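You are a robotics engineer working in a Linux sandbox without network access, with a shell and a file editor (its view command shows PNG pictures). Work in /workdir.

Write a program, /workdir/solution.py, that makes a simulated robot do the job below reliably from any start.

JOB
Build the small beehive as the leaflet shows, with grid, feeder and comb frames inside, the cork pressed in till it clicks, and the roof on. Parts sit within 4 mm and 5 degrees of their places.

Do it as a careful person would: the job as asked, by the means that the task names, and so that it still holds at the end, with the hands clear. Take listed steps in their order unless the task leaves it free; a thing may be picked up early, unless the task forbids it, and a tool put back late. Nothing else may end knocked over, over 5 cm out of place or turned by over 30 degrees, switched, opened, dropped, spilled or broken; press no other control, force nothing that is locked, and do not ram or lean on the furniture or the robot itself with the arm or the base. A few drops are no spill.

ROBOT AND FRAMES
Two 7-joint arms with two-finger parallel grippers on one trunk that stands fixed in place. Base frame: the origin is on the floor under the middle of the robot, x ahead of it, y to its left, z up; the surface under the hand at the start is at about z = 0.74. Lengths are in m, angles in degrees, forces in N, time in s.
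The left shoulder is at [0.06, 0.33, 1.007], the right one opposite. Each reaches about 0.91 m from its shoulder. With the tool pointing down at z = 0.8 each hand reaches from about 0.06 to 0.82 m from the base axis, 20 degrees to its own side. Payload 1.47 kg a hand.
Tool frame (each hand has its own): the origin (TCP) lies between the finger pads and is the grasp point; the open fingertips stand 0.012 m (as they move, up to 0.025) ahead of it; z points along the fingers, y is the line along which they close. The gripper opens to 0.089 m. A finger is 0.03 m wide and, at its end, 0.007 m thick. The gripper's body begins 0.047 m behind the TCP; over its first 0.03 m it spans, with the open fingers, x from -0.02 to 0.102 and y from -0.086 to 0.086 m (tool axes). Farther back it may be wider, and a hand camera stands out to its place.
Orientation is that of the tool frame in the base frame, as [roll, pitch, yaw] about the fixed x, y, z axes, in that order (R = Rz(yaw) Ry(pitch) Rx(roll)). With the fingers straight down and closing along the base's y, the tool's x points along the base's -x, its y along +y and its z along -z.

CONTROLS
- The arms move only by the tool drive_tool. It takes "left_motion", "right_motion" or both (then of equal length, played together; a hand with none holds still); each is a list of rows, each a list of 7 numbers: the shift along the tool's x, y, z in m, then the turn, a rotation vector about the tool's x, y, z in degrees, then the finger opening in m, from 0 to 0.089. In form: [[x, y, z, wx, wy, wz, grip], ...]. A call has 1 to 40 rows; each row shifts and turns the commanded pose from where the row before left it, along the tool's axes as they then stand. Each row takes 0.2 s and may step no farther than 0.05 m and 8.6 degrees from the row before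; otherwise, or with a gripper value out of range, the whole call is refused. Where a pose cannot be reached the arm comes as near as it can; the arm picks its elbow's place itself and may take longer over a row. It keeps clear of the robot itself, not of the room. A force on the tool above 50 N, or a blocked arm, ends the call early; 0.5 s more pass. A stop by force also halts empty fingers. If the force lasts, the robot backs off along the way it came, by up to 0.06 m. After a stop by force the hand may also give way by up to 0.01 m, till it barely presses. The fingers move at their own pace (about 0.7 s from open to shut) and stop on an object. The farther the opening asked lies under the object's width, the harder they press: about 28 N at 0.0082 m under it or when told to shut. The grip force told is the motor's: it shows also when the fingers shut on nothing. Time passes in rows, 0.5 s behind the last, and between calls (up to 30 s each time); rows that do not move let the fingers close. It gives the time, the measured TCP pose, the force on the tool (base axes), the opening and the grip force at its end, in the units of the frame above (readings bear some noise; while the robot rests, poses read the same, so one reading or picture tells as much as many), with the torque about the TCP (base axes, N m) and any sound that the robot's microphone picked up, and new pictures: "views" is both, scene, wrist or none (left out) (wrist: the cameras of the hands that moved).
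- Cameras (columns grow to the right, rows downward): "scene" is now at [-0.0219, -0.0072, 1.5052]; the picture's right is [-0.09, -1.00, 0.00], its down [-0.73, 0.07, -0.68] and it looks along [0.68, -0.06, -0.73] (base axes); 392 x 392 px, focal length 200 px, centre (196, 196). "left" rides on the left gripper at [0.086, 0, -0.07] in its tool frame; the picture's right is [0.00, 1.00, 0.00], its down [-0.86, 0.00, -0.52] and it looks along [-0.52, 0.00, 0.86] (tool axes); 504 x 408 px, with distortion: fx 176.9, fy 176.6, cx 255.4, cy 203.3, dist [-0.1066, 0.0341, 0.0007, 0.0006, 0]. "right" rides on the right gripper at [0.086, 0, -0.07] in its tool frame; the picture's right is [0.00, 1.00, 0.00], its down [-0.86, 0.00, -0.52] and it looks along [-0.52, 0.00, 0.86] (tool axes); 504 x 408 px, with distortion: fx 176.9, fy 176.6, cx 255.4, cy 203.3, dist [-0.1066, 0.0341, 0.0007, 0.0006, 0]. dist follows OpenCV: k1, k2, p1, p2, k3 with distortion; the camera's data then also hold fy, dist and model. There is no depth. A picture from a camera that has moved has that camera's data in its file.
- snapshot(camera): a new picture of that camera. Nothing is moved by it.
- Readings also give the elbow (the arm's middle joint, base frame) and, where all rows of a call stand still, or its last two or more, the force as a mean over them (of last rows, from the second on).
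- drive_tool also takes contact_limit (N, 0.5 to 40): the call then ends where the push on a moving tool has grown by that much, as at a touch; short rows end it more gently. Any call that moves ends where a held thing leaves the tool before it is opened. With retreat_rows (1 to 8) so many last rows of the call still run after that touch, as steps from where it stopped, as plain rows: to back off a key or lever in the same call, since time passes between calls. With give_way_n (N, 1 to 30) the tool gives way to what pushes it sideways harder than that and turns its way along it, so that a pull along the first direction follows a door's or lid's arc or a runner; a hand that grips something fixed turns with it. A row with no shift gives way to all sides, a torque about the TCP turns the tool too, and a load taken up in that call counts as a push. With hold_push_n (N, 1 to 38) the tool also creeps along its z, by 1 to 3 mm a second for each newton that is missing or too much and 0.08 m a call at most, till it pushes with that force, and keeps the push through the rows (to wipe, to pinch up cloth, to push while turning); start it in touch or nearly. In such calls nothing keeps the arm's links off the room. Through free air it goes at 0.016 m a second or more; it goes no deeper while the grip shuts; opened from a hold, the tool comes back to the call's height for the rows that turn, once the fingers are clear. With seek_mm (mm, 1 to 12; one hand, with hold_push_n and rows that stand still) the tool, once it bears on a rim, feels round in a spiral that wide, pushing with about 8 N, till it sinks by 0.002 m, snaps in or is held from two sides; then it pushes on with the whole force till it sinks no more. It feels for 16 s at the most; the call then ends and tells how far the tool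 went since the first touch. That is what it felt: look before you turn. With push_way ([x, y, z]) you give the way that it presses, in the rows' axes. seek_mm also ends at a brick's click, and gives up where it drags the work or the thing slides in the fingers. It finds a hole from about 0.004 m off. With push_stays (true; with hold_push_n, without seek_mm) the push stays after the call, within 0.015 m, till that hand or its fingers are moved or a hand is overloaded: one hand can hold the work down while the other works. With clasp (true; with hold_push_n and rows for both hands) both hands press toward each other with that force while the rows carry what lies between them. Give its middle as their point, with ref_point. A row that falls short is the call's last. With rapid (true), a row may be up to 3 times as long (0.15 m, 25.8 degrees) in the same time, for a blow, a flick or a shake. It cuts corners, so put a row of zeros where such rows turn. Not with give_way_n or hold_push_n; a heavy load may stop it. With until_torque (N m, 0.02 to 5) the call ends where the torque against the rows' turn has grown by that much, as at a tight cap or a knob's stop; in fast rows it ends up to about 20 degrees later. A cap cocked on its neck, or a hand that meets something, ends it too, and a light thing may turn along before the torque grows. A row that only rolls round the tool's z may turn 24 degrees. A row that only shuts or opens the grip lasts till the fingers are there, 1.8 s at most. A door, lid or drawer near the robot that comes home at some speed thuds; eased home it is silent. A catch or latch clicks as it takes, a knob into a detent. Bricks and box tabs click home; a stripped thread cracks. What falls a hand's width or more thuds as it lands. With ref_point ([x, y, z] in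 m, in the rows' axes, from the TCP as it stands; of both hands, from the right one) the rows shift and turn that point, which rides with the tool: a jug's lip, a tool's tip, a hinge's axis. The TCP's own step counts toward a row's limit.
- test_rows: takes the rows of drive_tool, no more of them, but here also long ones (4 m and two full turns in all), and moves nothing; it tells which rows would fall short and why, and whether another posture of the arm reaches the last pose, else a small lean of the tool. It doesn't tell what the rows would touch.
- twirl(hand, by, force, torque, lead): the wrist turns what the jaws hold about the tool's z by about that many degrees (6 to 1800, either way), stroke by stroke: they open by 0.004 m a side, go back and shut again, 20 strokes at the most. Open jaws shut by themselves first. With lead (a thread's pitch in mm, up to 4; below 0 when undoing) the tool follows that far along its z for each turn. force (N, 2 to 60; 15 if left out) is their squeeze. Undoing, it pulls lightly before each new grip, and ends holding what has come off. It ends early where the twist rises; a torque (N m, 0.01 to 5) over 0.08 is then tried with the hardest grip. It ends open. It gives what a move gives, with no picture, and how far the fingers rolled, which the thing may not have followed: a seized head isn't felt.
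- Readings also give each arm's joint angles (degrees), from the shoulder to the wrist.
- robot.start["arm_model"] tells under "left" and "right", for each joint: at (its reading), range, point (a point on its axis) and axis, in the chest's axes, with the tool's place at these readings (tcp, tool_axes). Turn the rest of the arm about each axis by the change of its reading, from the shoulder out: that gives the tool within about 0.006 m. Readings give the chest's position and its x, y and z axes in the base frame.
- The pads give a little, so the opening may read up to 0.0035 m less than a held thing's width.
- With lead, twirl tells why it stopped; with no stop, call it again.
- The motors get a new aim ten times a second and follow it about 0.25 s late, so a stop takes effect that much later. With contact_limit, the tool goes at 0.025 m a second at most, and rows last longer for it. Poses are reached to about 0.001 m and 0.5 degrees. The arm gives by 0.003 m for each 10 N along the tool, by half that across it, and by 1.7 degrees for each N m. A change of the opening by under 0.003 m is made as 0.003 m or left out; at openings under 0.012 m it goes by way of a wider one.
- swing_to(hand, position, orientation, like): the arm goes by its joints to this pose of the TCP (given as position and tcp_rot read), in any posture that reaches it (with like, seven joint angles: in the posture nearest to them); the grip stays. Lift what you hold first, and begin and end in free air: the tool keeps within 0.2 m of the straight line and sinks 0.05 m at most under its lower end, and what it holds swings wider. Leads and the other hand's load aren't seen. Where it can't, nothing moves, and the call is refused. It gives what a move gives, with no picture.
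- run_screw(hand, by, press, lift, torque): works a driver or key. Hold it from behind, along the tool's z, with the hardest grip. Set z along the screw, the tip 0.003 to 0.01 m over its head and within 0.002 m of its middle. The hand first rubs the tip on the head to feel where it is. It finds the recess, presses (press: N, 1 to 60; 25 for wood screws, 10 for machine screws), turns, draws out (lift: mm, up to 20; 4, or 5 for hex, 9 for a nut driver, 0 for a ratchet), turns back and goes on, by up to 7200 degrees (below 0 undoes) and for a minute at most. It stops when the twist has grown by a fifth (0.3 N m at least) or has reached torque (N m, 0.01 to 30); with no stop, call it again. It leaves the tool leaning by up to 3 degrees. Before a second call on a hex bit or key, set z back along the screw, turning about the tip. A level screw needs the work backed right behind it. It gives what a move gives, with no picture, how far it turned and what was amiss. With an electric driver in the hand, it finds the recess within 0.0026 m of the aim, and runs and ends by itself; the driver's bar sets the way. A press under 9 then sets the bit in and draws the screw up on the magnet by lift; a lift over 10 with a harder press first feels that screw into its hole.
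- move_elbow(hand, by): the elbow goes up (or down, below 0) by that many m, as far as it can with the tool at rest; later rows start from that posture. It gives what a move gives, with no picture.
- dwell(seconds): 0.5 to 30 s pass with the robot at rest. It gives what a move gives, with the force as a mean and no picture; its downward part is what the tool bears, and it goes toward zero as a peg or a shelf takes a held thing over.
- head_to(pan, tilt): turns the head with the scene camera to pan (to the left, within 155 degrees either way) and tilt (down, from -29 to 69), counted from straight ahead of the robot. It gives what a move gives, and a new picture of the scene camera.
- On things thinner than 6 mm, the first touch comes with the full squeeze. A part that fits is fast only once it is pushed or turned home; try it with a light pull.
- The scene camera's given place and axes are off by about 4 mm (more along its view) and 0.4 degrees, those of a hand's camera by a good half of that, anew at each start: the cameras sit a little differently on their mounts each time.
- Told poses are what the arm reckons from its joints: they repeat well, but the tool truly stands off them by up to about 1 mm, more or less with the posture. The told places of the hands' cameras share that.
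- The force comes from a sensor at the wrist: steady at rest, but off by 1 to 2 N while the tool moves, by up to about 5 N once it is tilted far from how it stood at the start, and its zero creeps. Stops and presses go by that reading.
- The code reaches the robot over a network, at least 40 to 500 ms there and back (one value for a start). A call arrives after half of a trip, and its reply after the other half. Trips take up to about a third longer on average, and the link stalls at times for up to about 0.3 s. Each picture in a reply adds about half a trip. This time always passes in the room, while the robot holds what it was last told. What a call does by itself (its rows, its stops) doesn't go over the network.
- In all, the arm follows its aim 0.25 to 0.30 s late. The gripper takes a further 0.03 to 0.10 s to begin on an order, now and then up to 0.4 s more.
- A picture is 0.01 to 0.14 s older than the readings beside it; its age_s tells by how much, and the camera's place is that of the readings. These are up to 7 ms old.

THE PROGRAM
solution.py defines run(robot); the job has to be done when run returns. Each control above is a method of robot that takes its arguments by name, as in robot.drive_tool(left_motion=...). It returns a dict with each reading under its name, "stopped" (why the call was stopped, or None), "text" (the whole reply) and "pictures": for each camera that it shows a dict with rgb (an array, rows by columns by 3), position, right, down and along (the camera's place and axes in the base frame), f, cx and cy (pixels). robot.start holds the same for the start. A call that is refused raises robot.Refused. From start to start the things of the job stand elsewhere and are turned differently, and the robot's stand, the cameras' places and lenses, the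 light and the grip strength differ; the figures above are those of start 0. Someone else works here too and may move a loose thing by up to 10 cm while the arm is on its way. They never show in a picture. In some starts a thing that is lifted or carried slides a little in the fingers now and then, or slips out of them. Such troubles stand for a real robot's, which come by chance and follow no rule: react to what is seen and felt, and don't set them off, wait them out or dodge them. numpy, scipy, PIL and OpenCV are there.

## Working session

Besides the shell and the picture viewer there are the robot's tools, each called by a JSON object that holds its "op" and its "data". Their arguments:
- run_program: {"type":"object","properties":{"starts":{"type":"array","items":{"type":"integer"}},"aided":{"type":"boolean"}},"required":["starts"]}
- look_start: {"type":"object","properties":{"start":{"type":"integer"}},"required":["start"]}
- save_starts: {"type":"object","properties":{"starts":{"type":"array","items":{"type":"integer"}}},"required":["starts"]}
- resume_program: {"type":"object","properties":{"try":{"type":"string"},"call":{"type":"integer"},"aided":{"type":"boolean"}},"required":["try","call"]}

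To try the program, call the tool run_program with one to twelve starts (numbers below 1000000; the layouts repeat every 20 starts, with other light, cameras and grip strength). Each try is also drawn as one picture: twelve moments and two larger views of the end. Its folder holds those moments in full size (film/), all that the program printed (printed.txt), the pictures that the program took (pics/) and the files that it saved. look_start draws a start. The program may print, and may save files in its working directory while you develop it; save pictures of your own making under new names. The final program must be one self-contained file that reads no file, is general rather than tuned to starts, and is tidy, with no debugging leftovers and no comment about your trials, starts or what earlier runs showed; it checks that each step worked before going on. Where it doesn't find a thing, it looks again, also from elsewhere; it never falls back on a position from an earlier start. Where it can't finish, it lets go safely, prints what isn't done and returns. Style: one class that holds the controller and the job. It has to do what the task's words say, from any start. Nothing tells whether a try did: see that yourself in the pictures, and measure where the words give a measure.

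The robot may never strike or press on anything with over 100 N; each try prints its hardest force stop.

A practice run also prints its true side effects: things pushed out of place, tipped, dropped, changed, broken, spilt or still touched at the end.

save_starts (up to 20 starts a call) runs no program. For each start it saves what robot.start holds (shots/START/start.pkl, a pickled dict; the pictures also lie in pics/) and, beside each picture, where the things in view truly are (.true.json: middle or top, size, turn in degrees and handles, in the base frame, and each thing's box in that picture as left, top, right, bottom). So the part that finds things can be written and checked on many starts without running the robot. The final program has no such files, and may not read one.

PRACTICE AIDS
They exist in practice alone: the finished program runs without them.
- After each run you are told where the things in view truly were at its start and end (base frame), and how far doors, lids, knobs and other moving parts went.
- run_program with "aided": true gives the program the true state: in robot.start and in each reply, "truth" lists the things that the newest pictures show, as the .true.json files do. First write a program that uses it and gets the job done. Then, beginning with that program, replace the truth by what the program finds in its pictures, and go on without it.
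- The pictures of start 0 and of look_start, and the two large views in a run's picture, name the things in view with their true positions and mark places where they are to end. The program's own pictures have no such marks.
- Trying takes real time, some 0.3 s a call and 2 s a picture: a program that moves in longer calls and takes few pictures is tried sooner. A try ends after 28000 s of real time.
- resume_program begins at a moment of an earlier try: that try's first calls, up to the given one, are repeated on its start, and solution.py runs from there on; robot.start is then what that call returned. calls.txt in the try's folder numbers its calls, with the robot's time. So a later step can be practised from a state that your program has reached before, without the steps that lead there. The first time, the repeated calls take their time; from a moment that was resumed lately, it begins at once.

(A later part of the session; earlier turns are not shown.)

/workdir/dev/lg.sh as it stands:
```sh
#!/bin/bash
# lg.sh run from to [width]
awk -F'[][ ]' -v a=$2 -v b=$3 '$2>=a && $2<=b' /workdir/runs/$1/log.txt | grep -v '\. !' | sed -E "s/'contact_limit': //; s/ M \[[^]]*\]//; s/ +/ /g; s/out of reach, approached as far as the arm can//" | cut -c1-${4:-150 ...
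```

```bash
cd /workdir; dev/lg.sh 026_start8 66 72 330 | grep -v find; grep -l 'leant\|something outside' runs/*/log.txt; sed -n '66,70p' runs/026_start8/calls.txt | cut -c1-300; ls runs/026_start8/film
```

```text
[66 1188s] . swing r 0 [0.3424, -0.4856, 1.0604] F [-0.6, -0.4, 0.1] w 0.0883
[67 1191s] . swing r 0 [0.3858, -0.4504, 1.0604] F [-1.3, -0.9, -0.1] w 0.0883
[68 1194s] . swing r 0 [0.4293, -0.4152, 1.0603] F [-2.0, -1.2, 0.1] w 0.0883
[69 1196s] . drive r 10 [0.4297, -0.4166, 1.0582] F [-2.0, -0.5, -0.3] w 0.0883
[69 1196s] ! the right forearm leant on something, up to 28 N / stopped in row 1 (right hand): the arm was blocked (forearm on something outside); the commanded pose is now the measured one ['the right forearm leant on something, up to 28 N']
[69 1196s] SETBACK the right hand was held up
[70 1198s] . swing r 0 [0.3, -0.5204, 1.0604] F [0.6, 0.1, 0.1] w 0.0883
runs/014_start4/log.txt
runs/026_start8/log.txt
66 172.6 s swing_to
67 174.9 s swing_to
68 177.5 s swing_to
69 180.4 s drive_tool
70 180.7 s snapshot
00_0s.png
01_52s.png
02_143s.png
03_236s.png
04_362s.png
05_560s.png
06_769s.png
07_1002s.png
08_1121s.png
09_1200s.png
10_1352s.png
11_1444s.png
```

View /workdir/runs/026_start8/film.png

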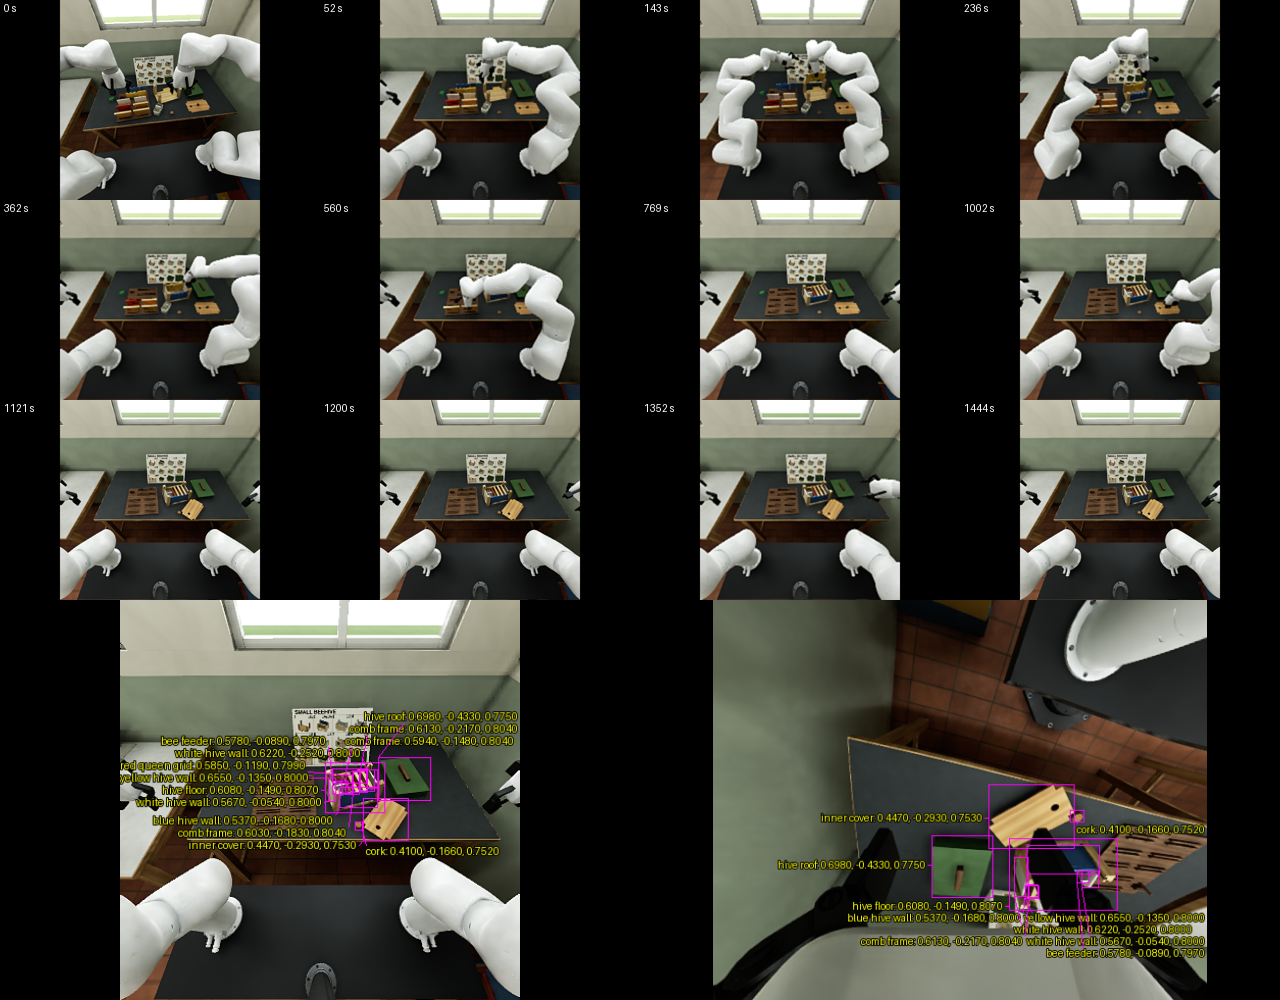

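```bash
cd /workdir && wc -l src/*.py && cat src/p1_geo.py
```

```text
  321 src/p1_geo.py
  474 src/p2_vision.py
  455 src/p3_plan.py
  596 src/p4_job.py
 1846 total
"""Builds the small beehive in the order of its leaflet.

Every thing is a set of boxes and cylinders.  Things are found by colour and outline, then
measured by fitting their edges to the pictures of the hand cameras, which are calibrated on the
way.  Grips are planned against that model, with a hand-over where one hand cannot do the move.
Poses are 4 x 4 matrices in metres; the tables of shapes are in millimetres.
"""
import collections
import contextlib
import functools
import itertools

import cv2
import numpy as np
from scipy.spatial import ConvexHull
from scipy.spatial.distance import cdist
from scipy.spatial.transform import Rotation

MM = 0.001
TABLE = 0.74
HANDS = ("left", "right")
OTHER = {"left": "right", "right": "left"}
SIDE = {"left": 1, "right": -1}
WIDE_OPEN = 0.089


# ---------------------------------------------------------------------------------------- poses

def shift(x=0.0, y=0.0, z=0.0):
    pose = np.eye(4)
    pose[:3, 3] = x, y, z
    return pose


def turn(axis, degrees):
    pose = np.eye(4)
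    pose[:3, :3] = Rotation.from_euler(axis, degrees, degrees=True).as_matrix()
    return pose


def spot(x, y, z, yaw=0):
    """A level pose given in millimetres and degrees."""
    return shift(x * MM, y * MM, z * MM) @ turn("z", yaw)


def nudge(step):
    """The pose for a shift (m) and a rotation vector (rad)."""
    pose = shift(*step[:3])
    pose[:3, :3] = cv2.Rodrigues(np.array(step[3:], float))[0]
    return pose


inverse = np.linalg.inv


def apply(pose, points):
    return points @ pose[:3, :3].T + pose[:3, 3]


def length(vectors):
    return np.linalg.norm(vectors, axis=-1)


def unit(vectors):
    return vectors / (length(vectors)[..., None] + 1e-12)


def dot(first, second):
    return (first * second).sum(-1, keepdims=True)


def distance(first, second):
    return length(first[:3, 3] - second[:3, 3])


def angle_between(first, second):
    return np.degrees(Rotation.from_matrix(first[:3, :3].T @ second[:3, :3]).magnitude())


def pointing_down(x, y, z, yaw=0):
    """A tool pose with the fingers down; at yaw 0 the camera is on the robot's side."""
    return shift(x, y, z) @ turn("z", yaw) @ turn("y", 180)


def between(start, end, step):
    """Poses along the straight way to `end`, at most `step` and 6 degrees apart."""
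    way = end[:3, 3] - start[:3, 3]
    rotation = Rotation.from_matrix(start[:3, :3].T @ end[:3, :3]).as_rotvec()
    count = int(max(length(way) / step, np.degrees(length(rotation)) / 6)) + 1
    return [shift(*way * share) @ start @ nudge([0, 0, 0, *rotation * share])
            for share in np.arange(1, count + 1) / count]


# --------------------------------------------------------------------------------------- shapes

def box(material, *limits):
    return material, np.sort(np.reshape(limits, (3, 2))) * MM, False


def cylinder(material, x, radius, low, high):
    return material, np.array([[x - radius, x + radius], [-radius, radius], [low, high]]) * MM, True


def long_wall(material, inward, feet):
    teeth = ((-94.8, -77.7), (-58.7, -41.7), (-22.7, -5.7), (13.3, 94.8))
    return ([box(material, -94.8, 94.8, -4, 4, 12, 80.5)]
            + [box(material, *foot, -4, 4, 0, 12) for foot in feet]
            + [box(material, *tooth, -4, 4, 80.5, 90) for tooth in teeth]
            + [box("pine", x, x + 4, 4 * inward, 9 * inward, 16, 88) for x in (28.5, 39.5)])


SHAPES = {
    "hive": [box("pine", -115, 115, -75, 75, 3, 14.2), box("yellow", -80, 0, -105, -75, 3, 14)]
    + [box("pine", a * x0, a * x1, b * y0, b * y1, 14.2, 135) for a in (1, -1) for b in (1, -1)
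       for x0, x1, y0, y1 in ((96.3, 115, 56.2, 75), (89.2, 96.3, 66.7, 75), (89.2, 97.5, 49.2, 57.4),
                              (106.8, 115, 49.2, 56.2))],
    "rack": [box("walnut", -149.5, 149.5, -164.5, 164.5, 0, 15),
             box("walnut", -114, -106, 86, 98, 15, 63)]
    + [box("walnut", x - half, x + half, y + s * slot, y + s * (slot + 5.3), 15, 26) for s in (1, -1)
       for x, y, half, slot in ((40, 70, 83, 4.9), (40, 135, 83, 4.9), (74, 0, 55, 4.9),
                                (-74, 0, 55, 4.9), (-74, -66, 55, 3.9), (74, -66, 50, 5.4),
                                (74, -132, 50, 5.4), (-74, -132, 50, 5.4), (-110, 110, 23, 2.7))],
    "leaflet": [box("white", -210, 210, -3, 0, 3, 304)],
    "yellow wall": long_wall("yellow", 1, [(-94.8, -55), (-25, 94.8)])
    + [box("metal", -40 + s * x, -40 + s * 27.7, *y, 14, 39.5) for s in (1, -1)
       for x, y in ((23.8, (-9, -4)), (17.6, (-11, -9)))],
    "blue wall": long_wall("blue", -1, [(-94.8, 94.8)]),
    "white wall": [box("white", -55, 55, -4, 4, 0.5, 89.5)],
    "grid": [box("red", -57, 57, -3, 3, 0, 89)],
    "frame": [box("lath", -66, 66, -8, 8, 72, 82), box("comb", -50, 50, -3, 3, 8, 72),
              box("lath", -50, 50, -4.2, 4.2, 0, 8)]
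    + [box("lath", s * 50, s * 56.2, -4.2, 4.2, 0, 72) for s in (1, -1)],
    "feeder": [box("white", -24.3, 24.3, -4, 4, 46, 83.8), box("white", -23, 23, -44, 44, 0, 3)]
    + [box("white", *limits, low, high) for s in (1, -1)
       for x, y, low, high in ((24.8, 45.4, 0.5, 12), (25.18, 45.78, 12, 24), (25.56, 46.16, 24, 36),
                               (25.94, 46.54, 36, 48), (26.32, 46.92, 48, 59.6))
       for limits in (((x - 2) * s, x * s, 2 - y, y - 2), (2 - x, x - 2, (y - 2) * s, y * s))],
    "gate": [box("green", -22, 22, -1.5, 1.5, 0, 66), box("green", -9, 9, -22, -1.5, 48, 66)],
    "cover": [cylinder("walnut", 0, 11, 6, 24), box("ply", -106, 106, -48, 48, 0, 6),
              cylinder("table", 67.5, 10.4, 6, 6.1)]
    + [box("ply", -88, 88, s * 48, s * 66, 0, 6) for s in (1, -1)],
    "cork": [cylinder("cork", 0, 13.6, 6, 24), cylinder("cork", 0, 9, 0, 6)],
    "roof": [box("walnut", -55, 55, -9, 9, 48, 69), box("roofing", -124.6, 124.6, -84.7, 84.7, 0, 48)],
}

# Where the panels stand on the rack, and where each part belongs on the hive floor, step by step.
SLOTS = {"yellow wall": (40, 70), "blue wall": (40, 135), "white wall 1": (74, 0),
         "white wall 2": (-74, 0), "grid": (-74, -66), "frame 1": (74, -66),
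         "frame 2": (74, -132), "frame 3": (-74, -132)}
PLACES = {"yellow wall": spot(0, -62, 15), "blue wall": spot(0, 62, 15),
          "white wall 1": spot(102, 0, 15, 90), "white wall 2": spot(-102, 0, 15, 90),
          "grid": spot(36, 0, 15, 90), "feeder": spot(68.5, 0, 15),
          "frame 1": spot(4, 0, 23, 90), "frame 2": spot(-32, 0, 23, 90),
          "frame 3": spot(-68, 0, 23, 90), "gate": spot(-40, -68.5, 15),
          "cover": spot(0, 0, 105), "cork": spot(67.5, 0, 105), "roof": spot(0, 0, 95)}


def kind(name):
    return name.rstrip(" 123")


# The full rack is found by the upper parts of its coloured panels.
SHAPES["panels"] = [(material, np.array([limits[0] + x * MM, limits[1] + y * MM, [0.06, 0.102]]),
                     False)
                    for name, (x, y) in SLOTS.items()
                    for material, limits, _ in SHAPES[kind(name)][:1]
                    if material in ("blue", "yellow", "red")]


def without(poses, *names):
    return {name: pose for name, pose in poses.items() if name not in names}


def contains(boxes, points):
    """For each point and each box, whether the point lies inside."""
    return ((points[:, None] > boxes[..., 0]) & (points[:, None] < boxes[..., 1])).all(2)


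def corners(boxes):
    return boxes[:, np.arange(3), list(itertools.product((0, 1), repeat=3))]


def solid_edges(limits, is_round):
    """Rows of point, direction and the two outward normals along the edges of one solid."""
    axes, rows = np.eye(3), []
    if is_round:
        radius = np.ptp(limits[0]) / 2
        for angle, end in itertools.product(np.radians(np.arange(0, 360, 9)), (0, 1)):
            out = np.array([np.cos(angle), np.sin(angle), 0])
            point = np.append(limits[:2].mean(1), limits[2, end]) + radius * out
            around = np.cross(axes[2], out)
            rows.append([point, around, out, axes[2] * (2 * end - 1)])
            if np.ptp(limits[2]) > radius:
                rows.append([point + axes[2] * (1 - 2 * end) * np.ptp(limits[2]) / 3, axes[2],
                             out + around / 5, out - around / 5])
        return np.array(rows)
    for a, end_b, end_c in itertools.product(range(3), (0, 1), (0, 1)):
        b, c = (a + 1) % 3, (a + 2) % 3
        count = int(np.clip(np.ptp(limits[a]) / (2.5 * MM), 1, 32))
        for along in np.linspace(*limits[a], count + 2)[1:-1]:
            point = along * axes[a] + limits[b, end_b] * axes[b] + limits[c, end_c] * axes[c]
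            rows.append([point, axes[a], axes[b] * (2 * end_b - 1), axes[c] * (2 * end_c - 1)])
    return np.array(rows)


def skin(boxes, count=256):
    """Points spread evenly over the outer faces: their places, normals, boxes and area each."""
    sizes = np.ptp(boxes, axis=2)
    areas = np.repeat(sizes.prod(1)[:, None] / sizes, 2).cumsum()
    draws = np.arange(1, count + 1)[:, None] * np.array([0.8567, 0.7339, 0.6287, 0.5386]) % 1
    owner, axis, end = np.unravel_index(np.searchsorted(areas, draws[:, 0] * areas[-1]),
                                        boxes.shape)
    points = boxes[owner, :, 0] + draws[:, 1:] * sizes[owner]
    points[np.arange(count), axis] = boxes[owner, axis, end]
    normals = np.eye(3)[axis] * (2 * end - 1)[:, None]
    outer = ~contains(boxes, points + 0.05 * MM * normals).any(1)
    return points[outer], normals[outer], owner[outer], areas[-1] / count


@functools.lru_cache(None)
def model(name):
    """A thing's boxes, skin and sharp outer edges, in its own frame."""
    materials, boxes, rounds = (np.array(column) for column in zip(*SHAPES[kind(name)]))
    cores = boxes.copy()
    cores[rounds, :2] = boxes[rounds, :2] * 0.7 + boxes[rounds, :2].mean(2, keepdims=True) * 0.3
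    edges = []
    for material, limits, is_round in zip(materials, boxes, rounds):
        rows = solid_edges(limits, is_round)
        points, first, second = rows[:, 0], rows[:, 2] * 0.4 * MM, rows[:, 3] * 0.4 * MM
        alike = cores[materials == material]
        edges.append(rows[~(contains(alike, points + first - second).any(1)
                            | contains(alike, points - first + second).any(1)
                            | contains(cores, points + first + second).any(1))])
    points = corners(boxes).reshape(-1, 3)
    return {"materials": materials, "boxes": boxes, "rounds": rounds, "cores": cores,
            "edges": np.vstack(edges), "edge materials": materials.repeat([*map(len, edges)]),
            "skin": skin((boxes + cores) / 2), "corners": points,
            "middle": (points.min(0) + points.max(0)) / 2, "size": np.ptp(points, axis=0)}


def middle(name, pose):
    return apply(pose, model(name)["middle"])


def fingertip(opening):
    """How far the fingertips stand ahead of the TCP; they swing on links of 55 mm."""
    return np.sqrt(0.055 ** 2 - (opening / 2 - 0.009) ** 2) - 0.030


def pads(tool, opening):
    """A frame between the finger pads, with its z the way a part would slide under its weight."""
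    slope = np.degrees(np.arctan2(-tool[2, 0], -tool[2, 2]))
    return tool @ shift(z=fingertip(opening) - 0.01) @ turn("y", slope)


def hand_boxes(opening):
    """Fingers, links, body, wrist and, last, the camera with its strut, in the tool frame."""
    pad, tip = opening / 2 / MM, fingertip(opening) / MM
    limits = [(-x, x, s * (pad + inner), s * (pad + outer), tip - back, tip - front)
              for x, inner, outer, front, back in ((15, 0, 7, 0, 9), (15, 0, 13, 9, 42),
                                                   (13, 2, 28, 42, 60), (13, 2, 50, 54, 95))
              for s in (1, -1)]
    limits += [(-23, 23, -53, 53, -60, -47), (-30, 30, -53, 53, -95, -60),
               (-38, 38, -53, 53, -175, -95), (-55, -30, -16, 16, -117, -77),
               (-45, 45, -45, 45, -290, -175), (30, 80, -6, 6, -122, -85),
               (70, 108, -14, 14, -95, -60)]
    return np.sort(np.reshape(limits, (-1, 3, 2))) * MM


def gap(poses, boxes, other_pose, other_boxes):
    """For each pose of a body, how far it stays from another one (separating axes)."""
    poses = inverse(other_pose) @ np.reshape(poses, (-1, 4, 4))
    gaps = []
    for chunk in np.array_split(poses, len(poses) // 200 + 1):
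        own = chunk[:, :3, :3].transpose(0, 2, 1)
        fixed = np.broadcast_to(np.eye(3), own.shape)
        crossed = np.cross(own[:, :, None], fixed[:, None]).reshape(-1, 9, 3) + 1e-9
        axes = np.concatenate([own, fixed, unit(crossed)], axis=1)
        local = axes @ chunk[:, :3, :3]
        first = local @ boxes.mean(2).T + axes @ chunk[:, :3, 3:]
        second = axes @ other_boxes.mean(2).T
        first_half = np.abs(local) @ np.ptp(boxes, axis=2).T / 2
        second_half = np.abs(axes) @ np.ptp(other_boxes, axis=2).T / 2
        apart = (np.abs(first[..., None] - second[:, :, None])
                 - first_half[..., None] - second_half[:, :, None])
        gaps.append(apart.max(1).min((1, 2)))
    return np.concatenate(gaps)


def bounds(boxes):
    return np.stack([boxes[..., 0].min(0), boxes[..., 1].max(0)], axis=1)[None]


def clearance(poses, boxes, bodies):
    """For each pose of a body, its gap to the nearest of the (pose, boxes) in `bodies`."""
    poses = np.reshape(poses, (-1, 4, 4))
    least = np.ones(len(poses))
    for pose, others in bodies:
        gaps = gap(poses, bounds(boxes), pose, bounds(others))
        near = gaps < 0.06
        gaps[near] = gap(poses[near], boxes, pose, others)
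        least = np.minimum(least, gaps)
    return least


def hidden(eye, points, bodies):
    """Which of the points have one of the bodies between them and the eye."""
    blocked = np.zeros(len(points), bool)
    for pose, boxes in bodies:
        origin = apply(inverse(pose), eye)
        rays = (points - eye) @ pose[:3, :3] + 1e-12
        hits = np.flatnonzero(~blocked)
        for limits in (bounds(boxes), boxes):
            cuts = (limits - origin[:, None]) / rays[hits, None, :, None]
            enter = np.minimum(cuts[..., 0], cuts[..., 1]).max(2)
            leave = np.maximum(cuts[..., 0], cuts[..., 1]).min(2)
            hits = hits[((enter < leave) & (enter < 1) & (leave > 0)).any(1)]
        blocked[hits] = True
    return blocked
```

```bash
cd /workdir && cat src/p3_plan.py
```

```text
# ------------------------------------------------------------------------------------- planning

UPPER_ARM, FOREARM, WRIST_OFFSET, WRIST_TO_TCP = 0.2977, 0.3512, 0.076, 0.247
UP = np.array([0.0, 0.0, 1.0])
REACH_MARGIN = 0.006
BACK_LEAN = 42
CRUISE = 1.06
CARRY = TABLE + 0.155
SCOOP = 38
STRADDLE = 0.086
DRAW = shift(x=-0.04)
MEETING_PLACES = np.array([(0.48 + x, y, CRUISE - 0.01) for x in (0, -0.04, 0.04, 0.08, 0.12)
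                           for y in sorted(np.linspace(-0.25, 0.25, 11), key=abs)])
CAMERA = shift(0.086, 0, -0.07) @ turn("y", -31.1)
TABLE_TOP = shift(z=TABLE), np.array([[[0.0, 1.3], [-1.0, 1.0], [-0.1, 0.0]]])

# The ways the fingers close on a part, as turns of its y axis about its z and x axes.
FACES, ENDS, EDGES = (0, 0), (90, 0), (0, 90)


def holds(xs, ys, zs, way, width, depths):
    """The middle of each grip, its way and width, and how far the fingertips go past the middle."""
    return [(point, way, width, depth) for *point, depth in itertools.product(xs, ys, zs, depths)]


def plate_holds(xs, height, thickness):
    return (holds(xs, [0], (12, 45, 78), FACES, thickness, (12, 0))
            + holds(xs[1:-1], [0], [height / 2], EDGES, height, thickness / 2 - np.array([1.5, 3, 6])))


# Where each part is held to build it in, and where else it may be picked up when it has fallen.
HOLDS = {
    "yellow wall": holds((-70, -45, -20, 0, 65), [0], [72], FACES, 8, [18]),
    "blue wall": holds((-70, -45, -20, 0, 65), [0], [72], FACES, 8, [18]),
    "white wall": holds((-36, -18, 0, 18, 36), [0], [72], FACES, 8, [18]),
    "grid": holds((-36, -18, 0, 18, 36), [0], [72], FACES, 6, [18]),
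    "frame": holds((-44, -22, 0, 22, 44), [0], [78], FACES, 16, [24]),
    "feeder": holds([0], [0], [70], FACES, 8, (18, 6)),
    "gate": [((0, y, 57), ENDS, 18, depth) for y, depth in ((-15, 8), (-19, 7), (-22, 5))]
    + holds([0], [0], (24, 33, 42, 49, 55), ENDS, 44, (3, 5, 8))
    + holds((-12, 12), [0], (14, 28), FACES, 3, [9]),
    "cover": [((0, 0, 16), way, 22, depth) for way in (FACES, ENDS) for depth in (7.5, 4)],
    "cork": [((0, 0, 17), (way, 0), 28, depth) for way in range(0, 180, 15)
             for depth in (6.5, 2, -2.5)],
    "roof": holds([0], [0], [60], FACES, 20, (9.5, 5)),
    "hive": holds((-102, 102), (-62, 62), [124], FACES, 26, [10]),
    "rack": holds([-110], [92], [52], FACES, 12, [12]),
}
RESCUE_HOLDS = {
    "yellow wall": plate_holds((-83, -45, -10, 10, 65, 83), 90, 8)
    + holds([36], [7], (30, 45), ENDS, 15, (1.8, 0)) + holds([-40], [-8], [27], ENDS, 55.4, (2.8, 0)),
    "blue wall": plate_holds((-83, -45, -10, 10, 65, 83), 90, 8)
    + holds([36], [-7], (30, 45), ENDS, 15, (1.8, 0)),
    "white wall": plate_holds((-43, -20, 0, 20, 43), 90, 8),
    "grid": plate_holds((-45, -20, 0, 20, 45), 89, 6),
    "frame": holds((-50, 0, 50), [0], (8, 40), FACES, 9, (12, 2))
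    + holds((-58, -30, 0, 30, 58), [0], [78], FACES, 16, [6])
    + holds((-40, -20, 0, 20, 40), [0], [41], EDGES, 82, (3, 1.5, -1.5, -6))
    + holds((-73, -30, 0, 30, 73), [0], [77.5], EDGES, 9, (6, 3, -4.2)),
    "feeder": holds([0], (-28, 0, 28), (15, 40), ENDS, 51.5, (12, 0))
    + holds([0], (-24, 24), [30], EDGES, 60, (10, -8)),
    "cover": holds((-94, -45, 0, 45, 94), (-54, 0, 54), [3], EDGES, 6, (12, 0)),
    "cork": [((0, 0, 3), (way, 0), 20, 2.8) for way in range(0, 180, 30)],
    "roof": holds((-35, 35), [0], [60], FACES, 20, (9.5, 5, 0)),
}
# The turns about its upright axis that leave a part as it is.
TWINS = {"white wall": (0, 180), "grid": (0, 180), "frame": (0, 180), "feeder": (0, 180),
         "roof": (0, 180), "cork": range(0, 360, 60)}
# How high over its place a part meets each narrow opening on its way down.
ENTRIES = {"yellow wall": [120], "blue wall": [120], "white wall": [120], "grid": [90],
           "feeder": [90], "frame": [82, 8], "gate": [40], "cover": [30], "cork": [8],
           "roof": [40]}

Grip = collections.namedtuple("Grip", "hand pose width lean")
Plan = collections.namedtuple("Plan", "cost grips place")


def shoulder(hand):
    return np.array([0.06, 0.33 * SIDE[hand], 1.007])


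def angle_about(axis, first, second):
    return np.arctan2(dot(np.cross(first, second), axis), dot(first, second))


def posture(hand, tools):
    """The elbow-up arm for each tool pose: joint angles, reach to spare, elbow and wrist."""
    axis = tools[..., :3, 2]
    hub = forearm = tools[..., :3, 3] - WRIST_TO_TCP * axis - shoulder(hand)
    for _ in range(3):
        hinge = unit(np.cross(forearm, axis))
        wrist = hub - WRIST_OFFSET * np.cross(axis, hinge)
        span, ahead = length(wrist)[..., None], unit(wrist * [1, 1, 0])
        upper, lower = (np.arccos(wrist[..., 2:] / span) + sign * np.arccos(
            np.clip((near ** 2 + span ** 2 - far ** 2) / (2 * near * span), -1, 1))
            for sign, near, far in ((-1, UPPER_ARM, FOREARM), (1, FOREARM, UPPER_ARM)))
        elbow = UPPER_ARM * (ahead * np.sin(upper) + UP * np.cos(upper))
        upper, lower = upper - np.radians(10.16), lower + np.radians(12.75)
        forearm = ahead * np.sin(lower) + UP * np.cos(lower)
    joints = np.concatenate([
        angle_about(UP, np.array([1, 0, 0]), ahead), upper, 0 * upper, lower - upper,
        angle_about(forearm, np.cross(UP, ahead), hinge), angle_about(hinge, forearm, axis),
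        angle_about(axis, np.cross(axis, hinge), tools[..., :3, 0])], axis=-1)
    joints[..., ::2] *= -SIDE[hand]
    return {"joints": np.degrees(joints), "spare": UPPER_ARM + FOREARM - span[..., 0],
            "elbow": elbow + shoulder(hand), "wrist": wrist + shoulder(hand)}


def strain(hand, tools, margin=REACH_MARGIN):
    """How awkward each tool pose is for the arm; infinite where it is out of reach."""
    arm = posture(hand, tools)
    _, _, _, elbow, twist, bend, roll = np.abs(np.moveaxis(arm["joints"], -1, 0))
    cost = ((np.maximum(0.05 - arm["spare"], 0) / 0.04) ** 2 + np.maximum(roll - 150, 0) / 25
            + np.maximum(30 - bend, 0) / 20)
    possible = ((arm["spare"] > margin) & (arm["joints"][..., 1] > -BACK_LEAN) & (elbow < 170)
                & (twist < 130) & (bend > 10) & (bend < 150) & (roll < 173))
    return np.where(possible, cost, np.inf)


def tilt(poses):
    """The angle of each tool pose from straight down, in degrees."""
    return np.degrees(np.arccos(np.clip(-poses[..., 2, 2], -1, 1)))


def has_fallen(pose):
    """Whether a part does not stand upright on the table or in the rack."""
    return bool(pose[2, 2] < 0.99 or pose[2, 3] > TABLE + 0.02)


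def stands_on(name, base, poses):
    """Whether a part's middle is over the hive floor or the rack."""
    point = middle(name, inverse(poses[base]) @ poses[name])
    return contains(model(base)["boxes"][:1, :2], point[None, :2]).item()


def within_reach(hand, tools):
    """The tool poses, drawn in where the arm is too short, or out where it would lean far back."""
    tools = tools.copy()
    for _ in range(4):
        arm = posture(hand, tools)
        outward = (np.maximum(1 - BACK_LEAN - arm["joints"][..., 1], 0) * 3 * MM
                   - np.maximum(REACH_MARGIN - arm["spare"], 0))
        tools[..., :3, 3] += outward[..., None] * unit((arm["wrist"] - shoulder(hand)) * [1, 1, 0])
    return tools


def climb(hand, tools, count=10, height=CRUISE):
    """The way from each tool pose up to a height."""
    rise = np.maximum(height - tools[..., 2, 3], 0)
    poses = np.repeat(tools[None], count + 1, axis=0)
    poses[..., 2, 3] += np.multiply.outer(np.linspace(0, 1, count + 1) ** 1.3, rise)
    poses[1:] = within_reach(hand, poses[1:])
    return poses


def stages(hand, start, joints, goal, stride):
    """Poses on the way to `goal`, between which the tool turns by `stride` degrees at most."""
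    change = posture(hand, goal)["joints"] - joints
    shares = np.linspace(0, 1, int(np.abs(change[[0, 4, 6]]).sum() / stride) + 2)[1:-1]
    axis = unit(np.cross(start[:3, 2], goal[:3, 2]))
    swivel = axis @ start[:3, :3] * angle_about(axis, start[:3, 2], goal[:3, 2])
    for share in shares:
        pose = within_reach(hand, shift(*share * (goal - start)[:3, 3]) @ start
                            @ nudge([0, 0, 0, *share * swivel]))
        roll = joints[6] + share * change[6]
        yield pose @ turn("z", SIDE[hand] * (posture(hand, pose)["joints"][6] - roll))
    yield goal


def carrying_height(name, tools, in_hand):
    """How high each tool pose has to be for the part and the hand to pass over the hive."""
    points = np.vstack([apply(in_hand, model(name)["corners"]), *corners(hand_boxes(0.03))])
    return CARRY - (tools[..., 2, :3] @ points.T).min(-1)


def low_route(hand, name, in_hand, stops, poses):
    """The way of a laden hand through the stops, just over the hive; None if it is not free."""
    way = [stops[0]]
    for stop in stops[1:]:
        for stage in stages(hand, way[-1], posture(hand, way[-1])["joints"], stop, 20):
            way += between(way[-1], stage, 0.035)
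    way = np.array(way)
    way[:, 2, 3] = np.maximum(way[:, 2, 3], carrying_height(name, way, in_hand))
    bodies = opaque(without(poses, name))
    for lift in (0, 0.025, 0.05):
        tools = within_reach(hand, shift(z=lift) @ way)
        room = np.minimum(clearance(tools, hand_boxes(0.03), bodies),
                          clearance(tools @ in_hand, model(name)["boxes"], bodies))
        if room.min() > 0.008 and strain(hand, tools, margin=2 * MM).max() < np.inf:
            return tools
    return None


def round_the_corner(poses, tool, target):
    """A stop on the gate's way to `target` that takes it round the open hive, not over it."""
    along = middle("gate", inverse(poses["hive"]) @ poses["gate"])[0]
    corner = poses["hive"] @ shift(np.clip(along, -0.15, 0.15), -0.09)
    return shift(*(corner - target)[:2, 3]) @ tool


def leaned(lean):
    """The turn of a hand about its fingertips; at a steep lean it scoops a plate up by its rim."""
    return shift(z=0.018) @ turn("x", lean) @ shift(z=-0.018)


def allowance(lean):
    """How much wider than a part the fingers open."""
    return 0.018 if abs(lean) == SCOOP else 0.01


def perch(hand, tool, poses):
    """The lowest pose over `tool` from which the wide open hand can safely have a look."""
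    tools = within_reach(hand, np.array([shift(z=z) @ tool for z in (0.07, 0.1, 0.13, 0.16)]))
    return tools[np.minimum(clearance(tools, hand_boxes(WIDE_OPEN), opaque(poses)), 0.012).argmax()]


def rolled(tool, side, angle, push):
    """The pose of the wide open hand, pushed along (mm) and rolled about one of its fingertips."""
    tip = shift(0, side * WIDE_OPEN / 2, fingertip(WIDE_OPEN))
    return tool @ shift(y=-side * push * MM) @ tip @ turn("x", side * angle) @ inverse(tip)


def parking(hand, roll, laden):
    """A tool pose at the hand's own side (over the table if laden), the last joint near `roll`."""
    x, y, yaw = (0.52, 0.46, 196) if laden else (0.3, 0.52, 218)
    return pointing_down(x, y * SIDE[hand], CRUISE, (yaw + np.clip(roll, -140, 140)) * SIDE[hand])


def above(name, place, height):
    """A part's pose on its way down; the gate runs its foot along the wall to find its guides."""
    lean = (name == "gate") * np.clip((height / MM - 14) / 22, 0, 1)
    return place @ shift(y=1.8 * MM * lean ** 2, z=height) @ turn("x", 4 * lean)


def hover(name, place):
    """Where a part waits over its place, touching nothing."""
    return above(name, place @ spot(0, -10 * (name == "gate"), 0), (ENTRIES[kind(name)][0] + 8) * MM)


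@functools.lru_cache(None)
def grip_choices(name, fallen=False):
    """Tool poses in a part's frame at which both pads and nothing else meet it, with their widths
    and costs."""
    poses, widths, costs = [], [], []
    part = np.eye(4), model(name)["boxes" if name == "cork" else "cores"]
    for point, way, width, depth in HOLDS[name] + RESCUE_HOLDS.get(name, []) * fallen:
        tools = np.array([spot(*point) @ turn("zx", way) @ turn("z", flip) @ turn("y", angle)
                          for flip in (0, 180) for angle in np.arange(0, 360, 7.5)]
                         ) @ shift(z=depth * MM - fingertip(width * MM))
        tools = tools[gap(tools, hand_boxes((width + 3) * MM), np.eye(4),
                          model(name)["cores"]) > 1 * MM]
        for side in (0, 1):
            pad = hand_boxes(width * MM)[side:4:2]
            tools = tools[gap(tools @ shift(y=(14 * side - 7) * MM), pad, *part) < -2.5 * MM]
        poses.extend(tools)
        widths.extend([width * MM] * len(tools))
        costs.extend([(point[0] / 60) ** 2 - depth / 20 + 5 * (width * MM > STRADDLE)] * len(tools))
    return np.array(poses), np.array(widths), np.array(costs) - min(costs)


def resemblance(tools, tool):
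    """From 0 to 1, how much each of the tool poses is like the given one or its mirror image."""
    aligned = np.abs(tools[:, :3, 1] @ tool[:3, 1]) * (tools[:, :3, 2] @ tool[:3, 2])
    return np.exp(-(length(tools[:, :3, 3] - tool[:3, 3]) / 0.02) ** 2 - (1 - aligned) / 0.05)


def is_firm(name, grip):
    return resemblance(grip_choices(kind(name))[0], grip.pose).max() > 0.4


def access(hand, name, choices, bodies, pose, start, lean=0):
    """For each grip, the cost of holding a part at `pose`, of moving it straight between there
    and `start`, and of climbing from `start`."""
    grips, widths, costs = choices
    tools, starts = (at @ grips @ leaned(lean) for at in (pose, start))
    costs = costs + (tilt(tools) / 30) ** 2 + min(abs(lean), 8)
    costs += np.maximum(strain(hand, tools), strain(hand, starts))
    if abs(lean) == SCOOP:
        room = gap(grips @ leaned(lean), hand_boxes(widths.min() + allowance(lean)), np.eye(4),
                   model(name)["cores"])
        costs[(widths > 0.01) | (room < 1.5 * MM)] = np.inf
    lies_flat = abs(pose[2, 1]) > 0.97
    costs[tilt(tools) > np.where(widths > STRADDLE, 18 * lies_flat - 1,
                                 95 if has_fallen(pose) else 62)] = np.inf
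    for width in set(widths[costs < np.inf]):
        chosen = (costs < np.inf) & (widths == width)
        way = climb(hand, starts[chosen], 6)
        hand_room = clearance(np.concatenate([tools[None, chosen], way[:4]]),
                              hand_boxes(min(width + allowance(lean) - 4 * MM, WIDE_OPEN)), bodies)
        hand_room = np.minimum(hand_room.reshape(5, -1).min(0),
                               gap(tools[chosen], hand_boxes(width), *TABLE_TOP) + 0.3 * MM)
        part_room = clearance(way[1:5] @ inverse(grips[chosen]), model(name)["cores"], bodies)
        costs[chosen] += np.where((hand_room > 1 * MM) & (part_room.reshape(4, -1).min(0) > 0),
                                  np.maximum(1 - hand_room / (8 * MM), 0), np.inf)
    return costs


def plan_move(name, poses, place, held=None, shunned=()):
    """The easiest way to bring a part to `place` on the hive, from where it lies or from the grip
    `held`: one grip, or two with a hand-over between them, which another may have to follow.
    Tool poses near the `shunned` ones are avoided."""
    bodies = opaque(without(poses, name))
    firm = grip_choices(kind(name))
    if held:
        firm = [np.concatenate([column, [own]])
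                for column, own in zip(firm, (held.pose, held.width, 0 if is_firm(name, held) else np.inf))]
    choices = firm if held else grip_choices(kind(name), has_fallen(poses[name]))
    (grips, widths, _), count = choices, len(firm[0])
    fresh = np.where(np.arange(count) < count - bool(held), 0, np.inf)
    leans, picks, puts = (0, 3, -3) + (SCOOP, -SCOOP) * (len(grips) > count), {}, {}
    places = [place @ turn("z", twin) for twin in TWINS.get(kind(name), [0])]
    for hand in HANDS:
        if held:
            picks[hand] = np.where((fresh > 0) & (hand == held.hand), 0, np.inf)[None]
        else:
            picks[hand] = np.array([access(hand, name, choices, bodies, poses[name],
                                           shift(z=0.015) @ poses[name], lean) for lean in leans])
            picks[hand] += sum(3 * resemblance(poses[name] @ grips, tool) for tool in shunned)
        puts[hand] = np.array([access(hand, name, firm, bodies, poses["hive"] @ twin,
                                      poses["hive"] @ hover(name, twin)) for twin in places])

    def grip(hand, index, picked):
        return Grip(hand, grips[index], widths[index], picked * leans[picks[hand][:, index].argmin()])

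    best = Plan(np.inf, [], place)
    for hand in HANDS:
        rolls = posture(hand, np.array([poses[name], *poses["hive"] @ places])[:, None]
                        @ firm[0])["joints"][..., 6]
        costs = picks[hand].min(0)[:count] + puts[hand] + ((rolls[1:] - rolls[0]) / 250) ** 2
        twin, index = np.unravel_index(costs.argmin(), costs.shape)
        if costs.min() < best.cost:
            best = Plan(costs.min(), [grip(hand, index, True)], places[twin])
    for and_back, hand in itertools.product((False, True), HANDS):
        firsts = np.flatnonzero(picks[hand].min(0) < best.cost)
        onward = 12 + firm[2] + puts[hand].min() if and_back else 5 + puts[OTHER[hand]].min(0)
        costs = picks[hand].min(0)[firsts, None] + onward + fresh
        costs[np.abs(grips[firsts, :3, 2] @ firm[0][:, :3, 2].T) > np.cos(np.radians(30))] = np.inf
        order = zip(*np.unravel_index(np.argsort(costs, None)[:4000], costs.shape))
        for rank, (row, second) in enumerate(order):
            if costs[row, second] + rank / 300 >= best.cost:
                break
            pair = [grip(hand, firsts[row], True), grip(OTHER[hand], second, False)]
            giver, taker = ((own.pose, hand_boxes(min(own.width + 0.012, WIDE_OPEN))) for own in pair)
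            if gap(*giver, *taker)[0] > 3 * MM:
                cost = costs[row, second] + meetings(*pair, MEETING_PLACES[:1])[1].min()
                if cost < best.cost:
                    best = Plan(cost, pair, place)
    return best


def post_grip(name, poses):
    """The easiest grip on a post of the hive floor or the rack; None if there is none."""
    grips, widths, _ = grip_choices(name)
    tools = poses[name] @ grips
    room = clearance(tools, hand_boxes(widths[0] + 0.01), opaque(poses))
    costs = np.array([np.where(room > 2 * MM, strain(hand, tools) + (tilt(tools) / 30) ** 2, np.inf)
                      for hand in HANDS])
    side, index = np.unravel_index(costs.argmin(), costs.shape)
    return Grip(HANDS[side], grips[index], widths[index], 0) if costs.min() < np.inf else None


def elbow_room(places, table, poses):
    """How far each place on the table is from the table's edge and from the things on it."""
    edges = ConvexHull(table[:, :2]).equations
    things = np.vstack([apply(pose, model(name)["skin"][0]) for name, pose in poses.items()])
    return np.minimum(-(places[:, :2] @ edges[:, :2].T + edges[:, 2]).max(1),
                      cdist(places[:, :2], things[:, :2]).min(1))


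def plan_rake(name, poses, table, shunned):
    """A hand, its pose just over a part and a shift that drags the part into the open; or None."""
    pose, others = poses[name], without(poses, name)
    points, normals, _, _ = model(name)["skin"]
    points = apply(pose, points[normals @ pose[2, :3] > 0.55])
    points = points[np.argsort(length(points - points.mean(0)))[:32:4]]
    tools = np.array([pointing_down(*point, yaw) @ turn("y", lean) for point in points
                      for yaw in range(0, 360, 30) for lean in (0, 25, -25)])
    tools = shift(z=0.012) @ tools @ shift(z=-fingertip(0))
    drags = np.array([(poses["hive"] @ turn("z", bearing))[:3, 0] * reach
                      for bearing in range(0, 360, 15) for reach in (0.04, 0.07, 0.1, 0.14)])
    ends = middle(name, pose) + drags
    merits = (np.minimum(elbow_room(ends, table, without(others, "rack")), 0.14) - length(drags) / 5
              - np.maximum(length(ends[:, :2]) - 0.68, 0))
    for drag in drags[np.argsort(-merits)]:
        way = np.array([shift(*share * drag) for share in np.linspace(0, 1, 6)])
        if clearance(way[1:] @ pose, model(name)["cores"], opaque(others)).min() < -5 * MM:
            continue
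        room = clearance(way[:, None] @ tools, hand_boxes(0), opaque(others)).reshape(6, -1).min(0)
        costs = np.array([strain(hand, way[:, None] @ tools).max(0) for hand in HANDS])
        costs += (np.where(room > 3 * MM, tilt(tools) / 25, np.inf) + np.linspace(0, 1, len(tools))
                  + sum(3 * resemblance(tools, tool) for tool in shunned))
        if costs.min() < np.inf:
            side, index = np.unravel_index(costs.argmin(), costs.shape)
            return HANDS[side], tools[index], shift(*drag)
    return None


def meetings(giver, taker, places):
    """Poses of a part for a hand-over, each hand pointing in and down, and their costs: a row
    for each place."""
    axes = {grip.hand: grip.pose[:3, 2] for grip in (giver, taker)}
    left, up = unit(axes["right"] - axes["left"]), -unit(axes["right"] + axes["left"])
    pose = np.eye(4)
    pose[:3, :3] = [np.cross(left, up), left, up]
    sways = np.array(list(itertools.product((0, 15, -15), (0, 20, -20, -40), (0, 20, -20))))
    poses = np.tile(np.eye(4), (len(places), len(sways), 1, 1))
    poses[..., :3, :3] = Rotation.from_euler("xyz", sways, degrees=True).as_matrix()
    poses[..., :3, 3] = places[:, None]
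    poses = poses @ pose @ shift(*-giver.pose[:3, 3])
    return poses, length(sways) / 50 + sum(strain(grip.hand, poses @ grip.pose @ shift(z=-back)) / 2
                                           for grip in (giver, taker) for back in (0, 0.11))


def arm_gap(hand, tools, other_tool):
    """For each tool pose, how far the middle line of that arm stays from the other arm's."""
    def line(side, poses):
        arm, shares = posture(side, poses), np.linspace(0, 1, 6)[:, None, None]
        return np.concatenate([arm["wrist"] + shares * (end - arm["wrist"]) for end in (
            arm["elbow"], (poses @ shift(z=-0.08))[:, :3, 3])])

    return length(line(hand, tools)[:, None] - line(OTHER[hand], other_tool[None])).min((0, 1))


def viewpoints(hand, name, poses, seat, other_tool, other_opening):
    """Free tool poses from which a hand's camera sees most of a part in the other hand, now and
    on its seat, the best first."""
    tools = np.array([shift(*middle(name, poses[name])) @ turn("z", bearing)
                      @ turn("y", 180 - slope) @ shift(z=-away) @ turn("z", roll)
                      @ inverse(CAMERA) for bearing in range(0, 360, 20) for slope in (40, 55, 70)
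                      for away in (0.2, 0.25, 0.31) for roll in (0, 40, -40, 80, -80)])
    costs = strain(hand, tools) + (tilt(tools) / 70) ** 2
    costs[posture(hand, shift(z=0.08) @ tools)["joints"][:, 1] < -BACK_LEAN] = np.inf
    tools, costs = tools[costs < 1.5], costs[costs < 1.5]
    own, other = hand_boxes(WIDE_OPEN), hand_boxes(other_opening)
    way = climb(hand, tools, 2)
    room = clearance(way, own, opaque(poses) + [(other_tool, other), TABLE_TOP])
    free = (room.reshape(3, -1).min(0) > 0.035) & (arm_gap(hand, way[-1], other_tool) > 0.18)
    for drop in (-0.05, 0, 0.06, 0.12):
        lowered = shift(z=-drop) @ other_tool
        free &= arm_gap(hand, tools, lowered) > 0.18
        free &= clearance(tools, own, [(lowered, other)]) > 0.035

    def area_seen(tool, pose):
        points, normals, _, _ = model(name)["skin"]
        points, eye = apply(pose, points + MM * normals), (tool @ CAMERA)[:3, 3]
        facing = dot(eye - points, normals @ pose[:3, :3].T)[:, 0] / length(eye - points) ** 2
        hands = [(pose @ inverse(poses[name]) @ other_tool, other), (tool, own[:-2])]
        return facing[facing > 0] @ ~hidden(eye, points[facing > 0],
                                            opaque({**poses, name: pose}) + hands)

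    tools, costs = tools[free], costs[free]
    sights = unit((np.array([other_tool, *tools]) @ CAMERA)[:, :3, 3] - middle(name, poses[name]))
    merits = length(np.cross(sights[1:], sights[0])) * [
        area_seen(tool, poses[name]) + area_seen(tool, seat) for tool in tools]
    return tools[np.argsort(-merits / (1 + costs))]
```

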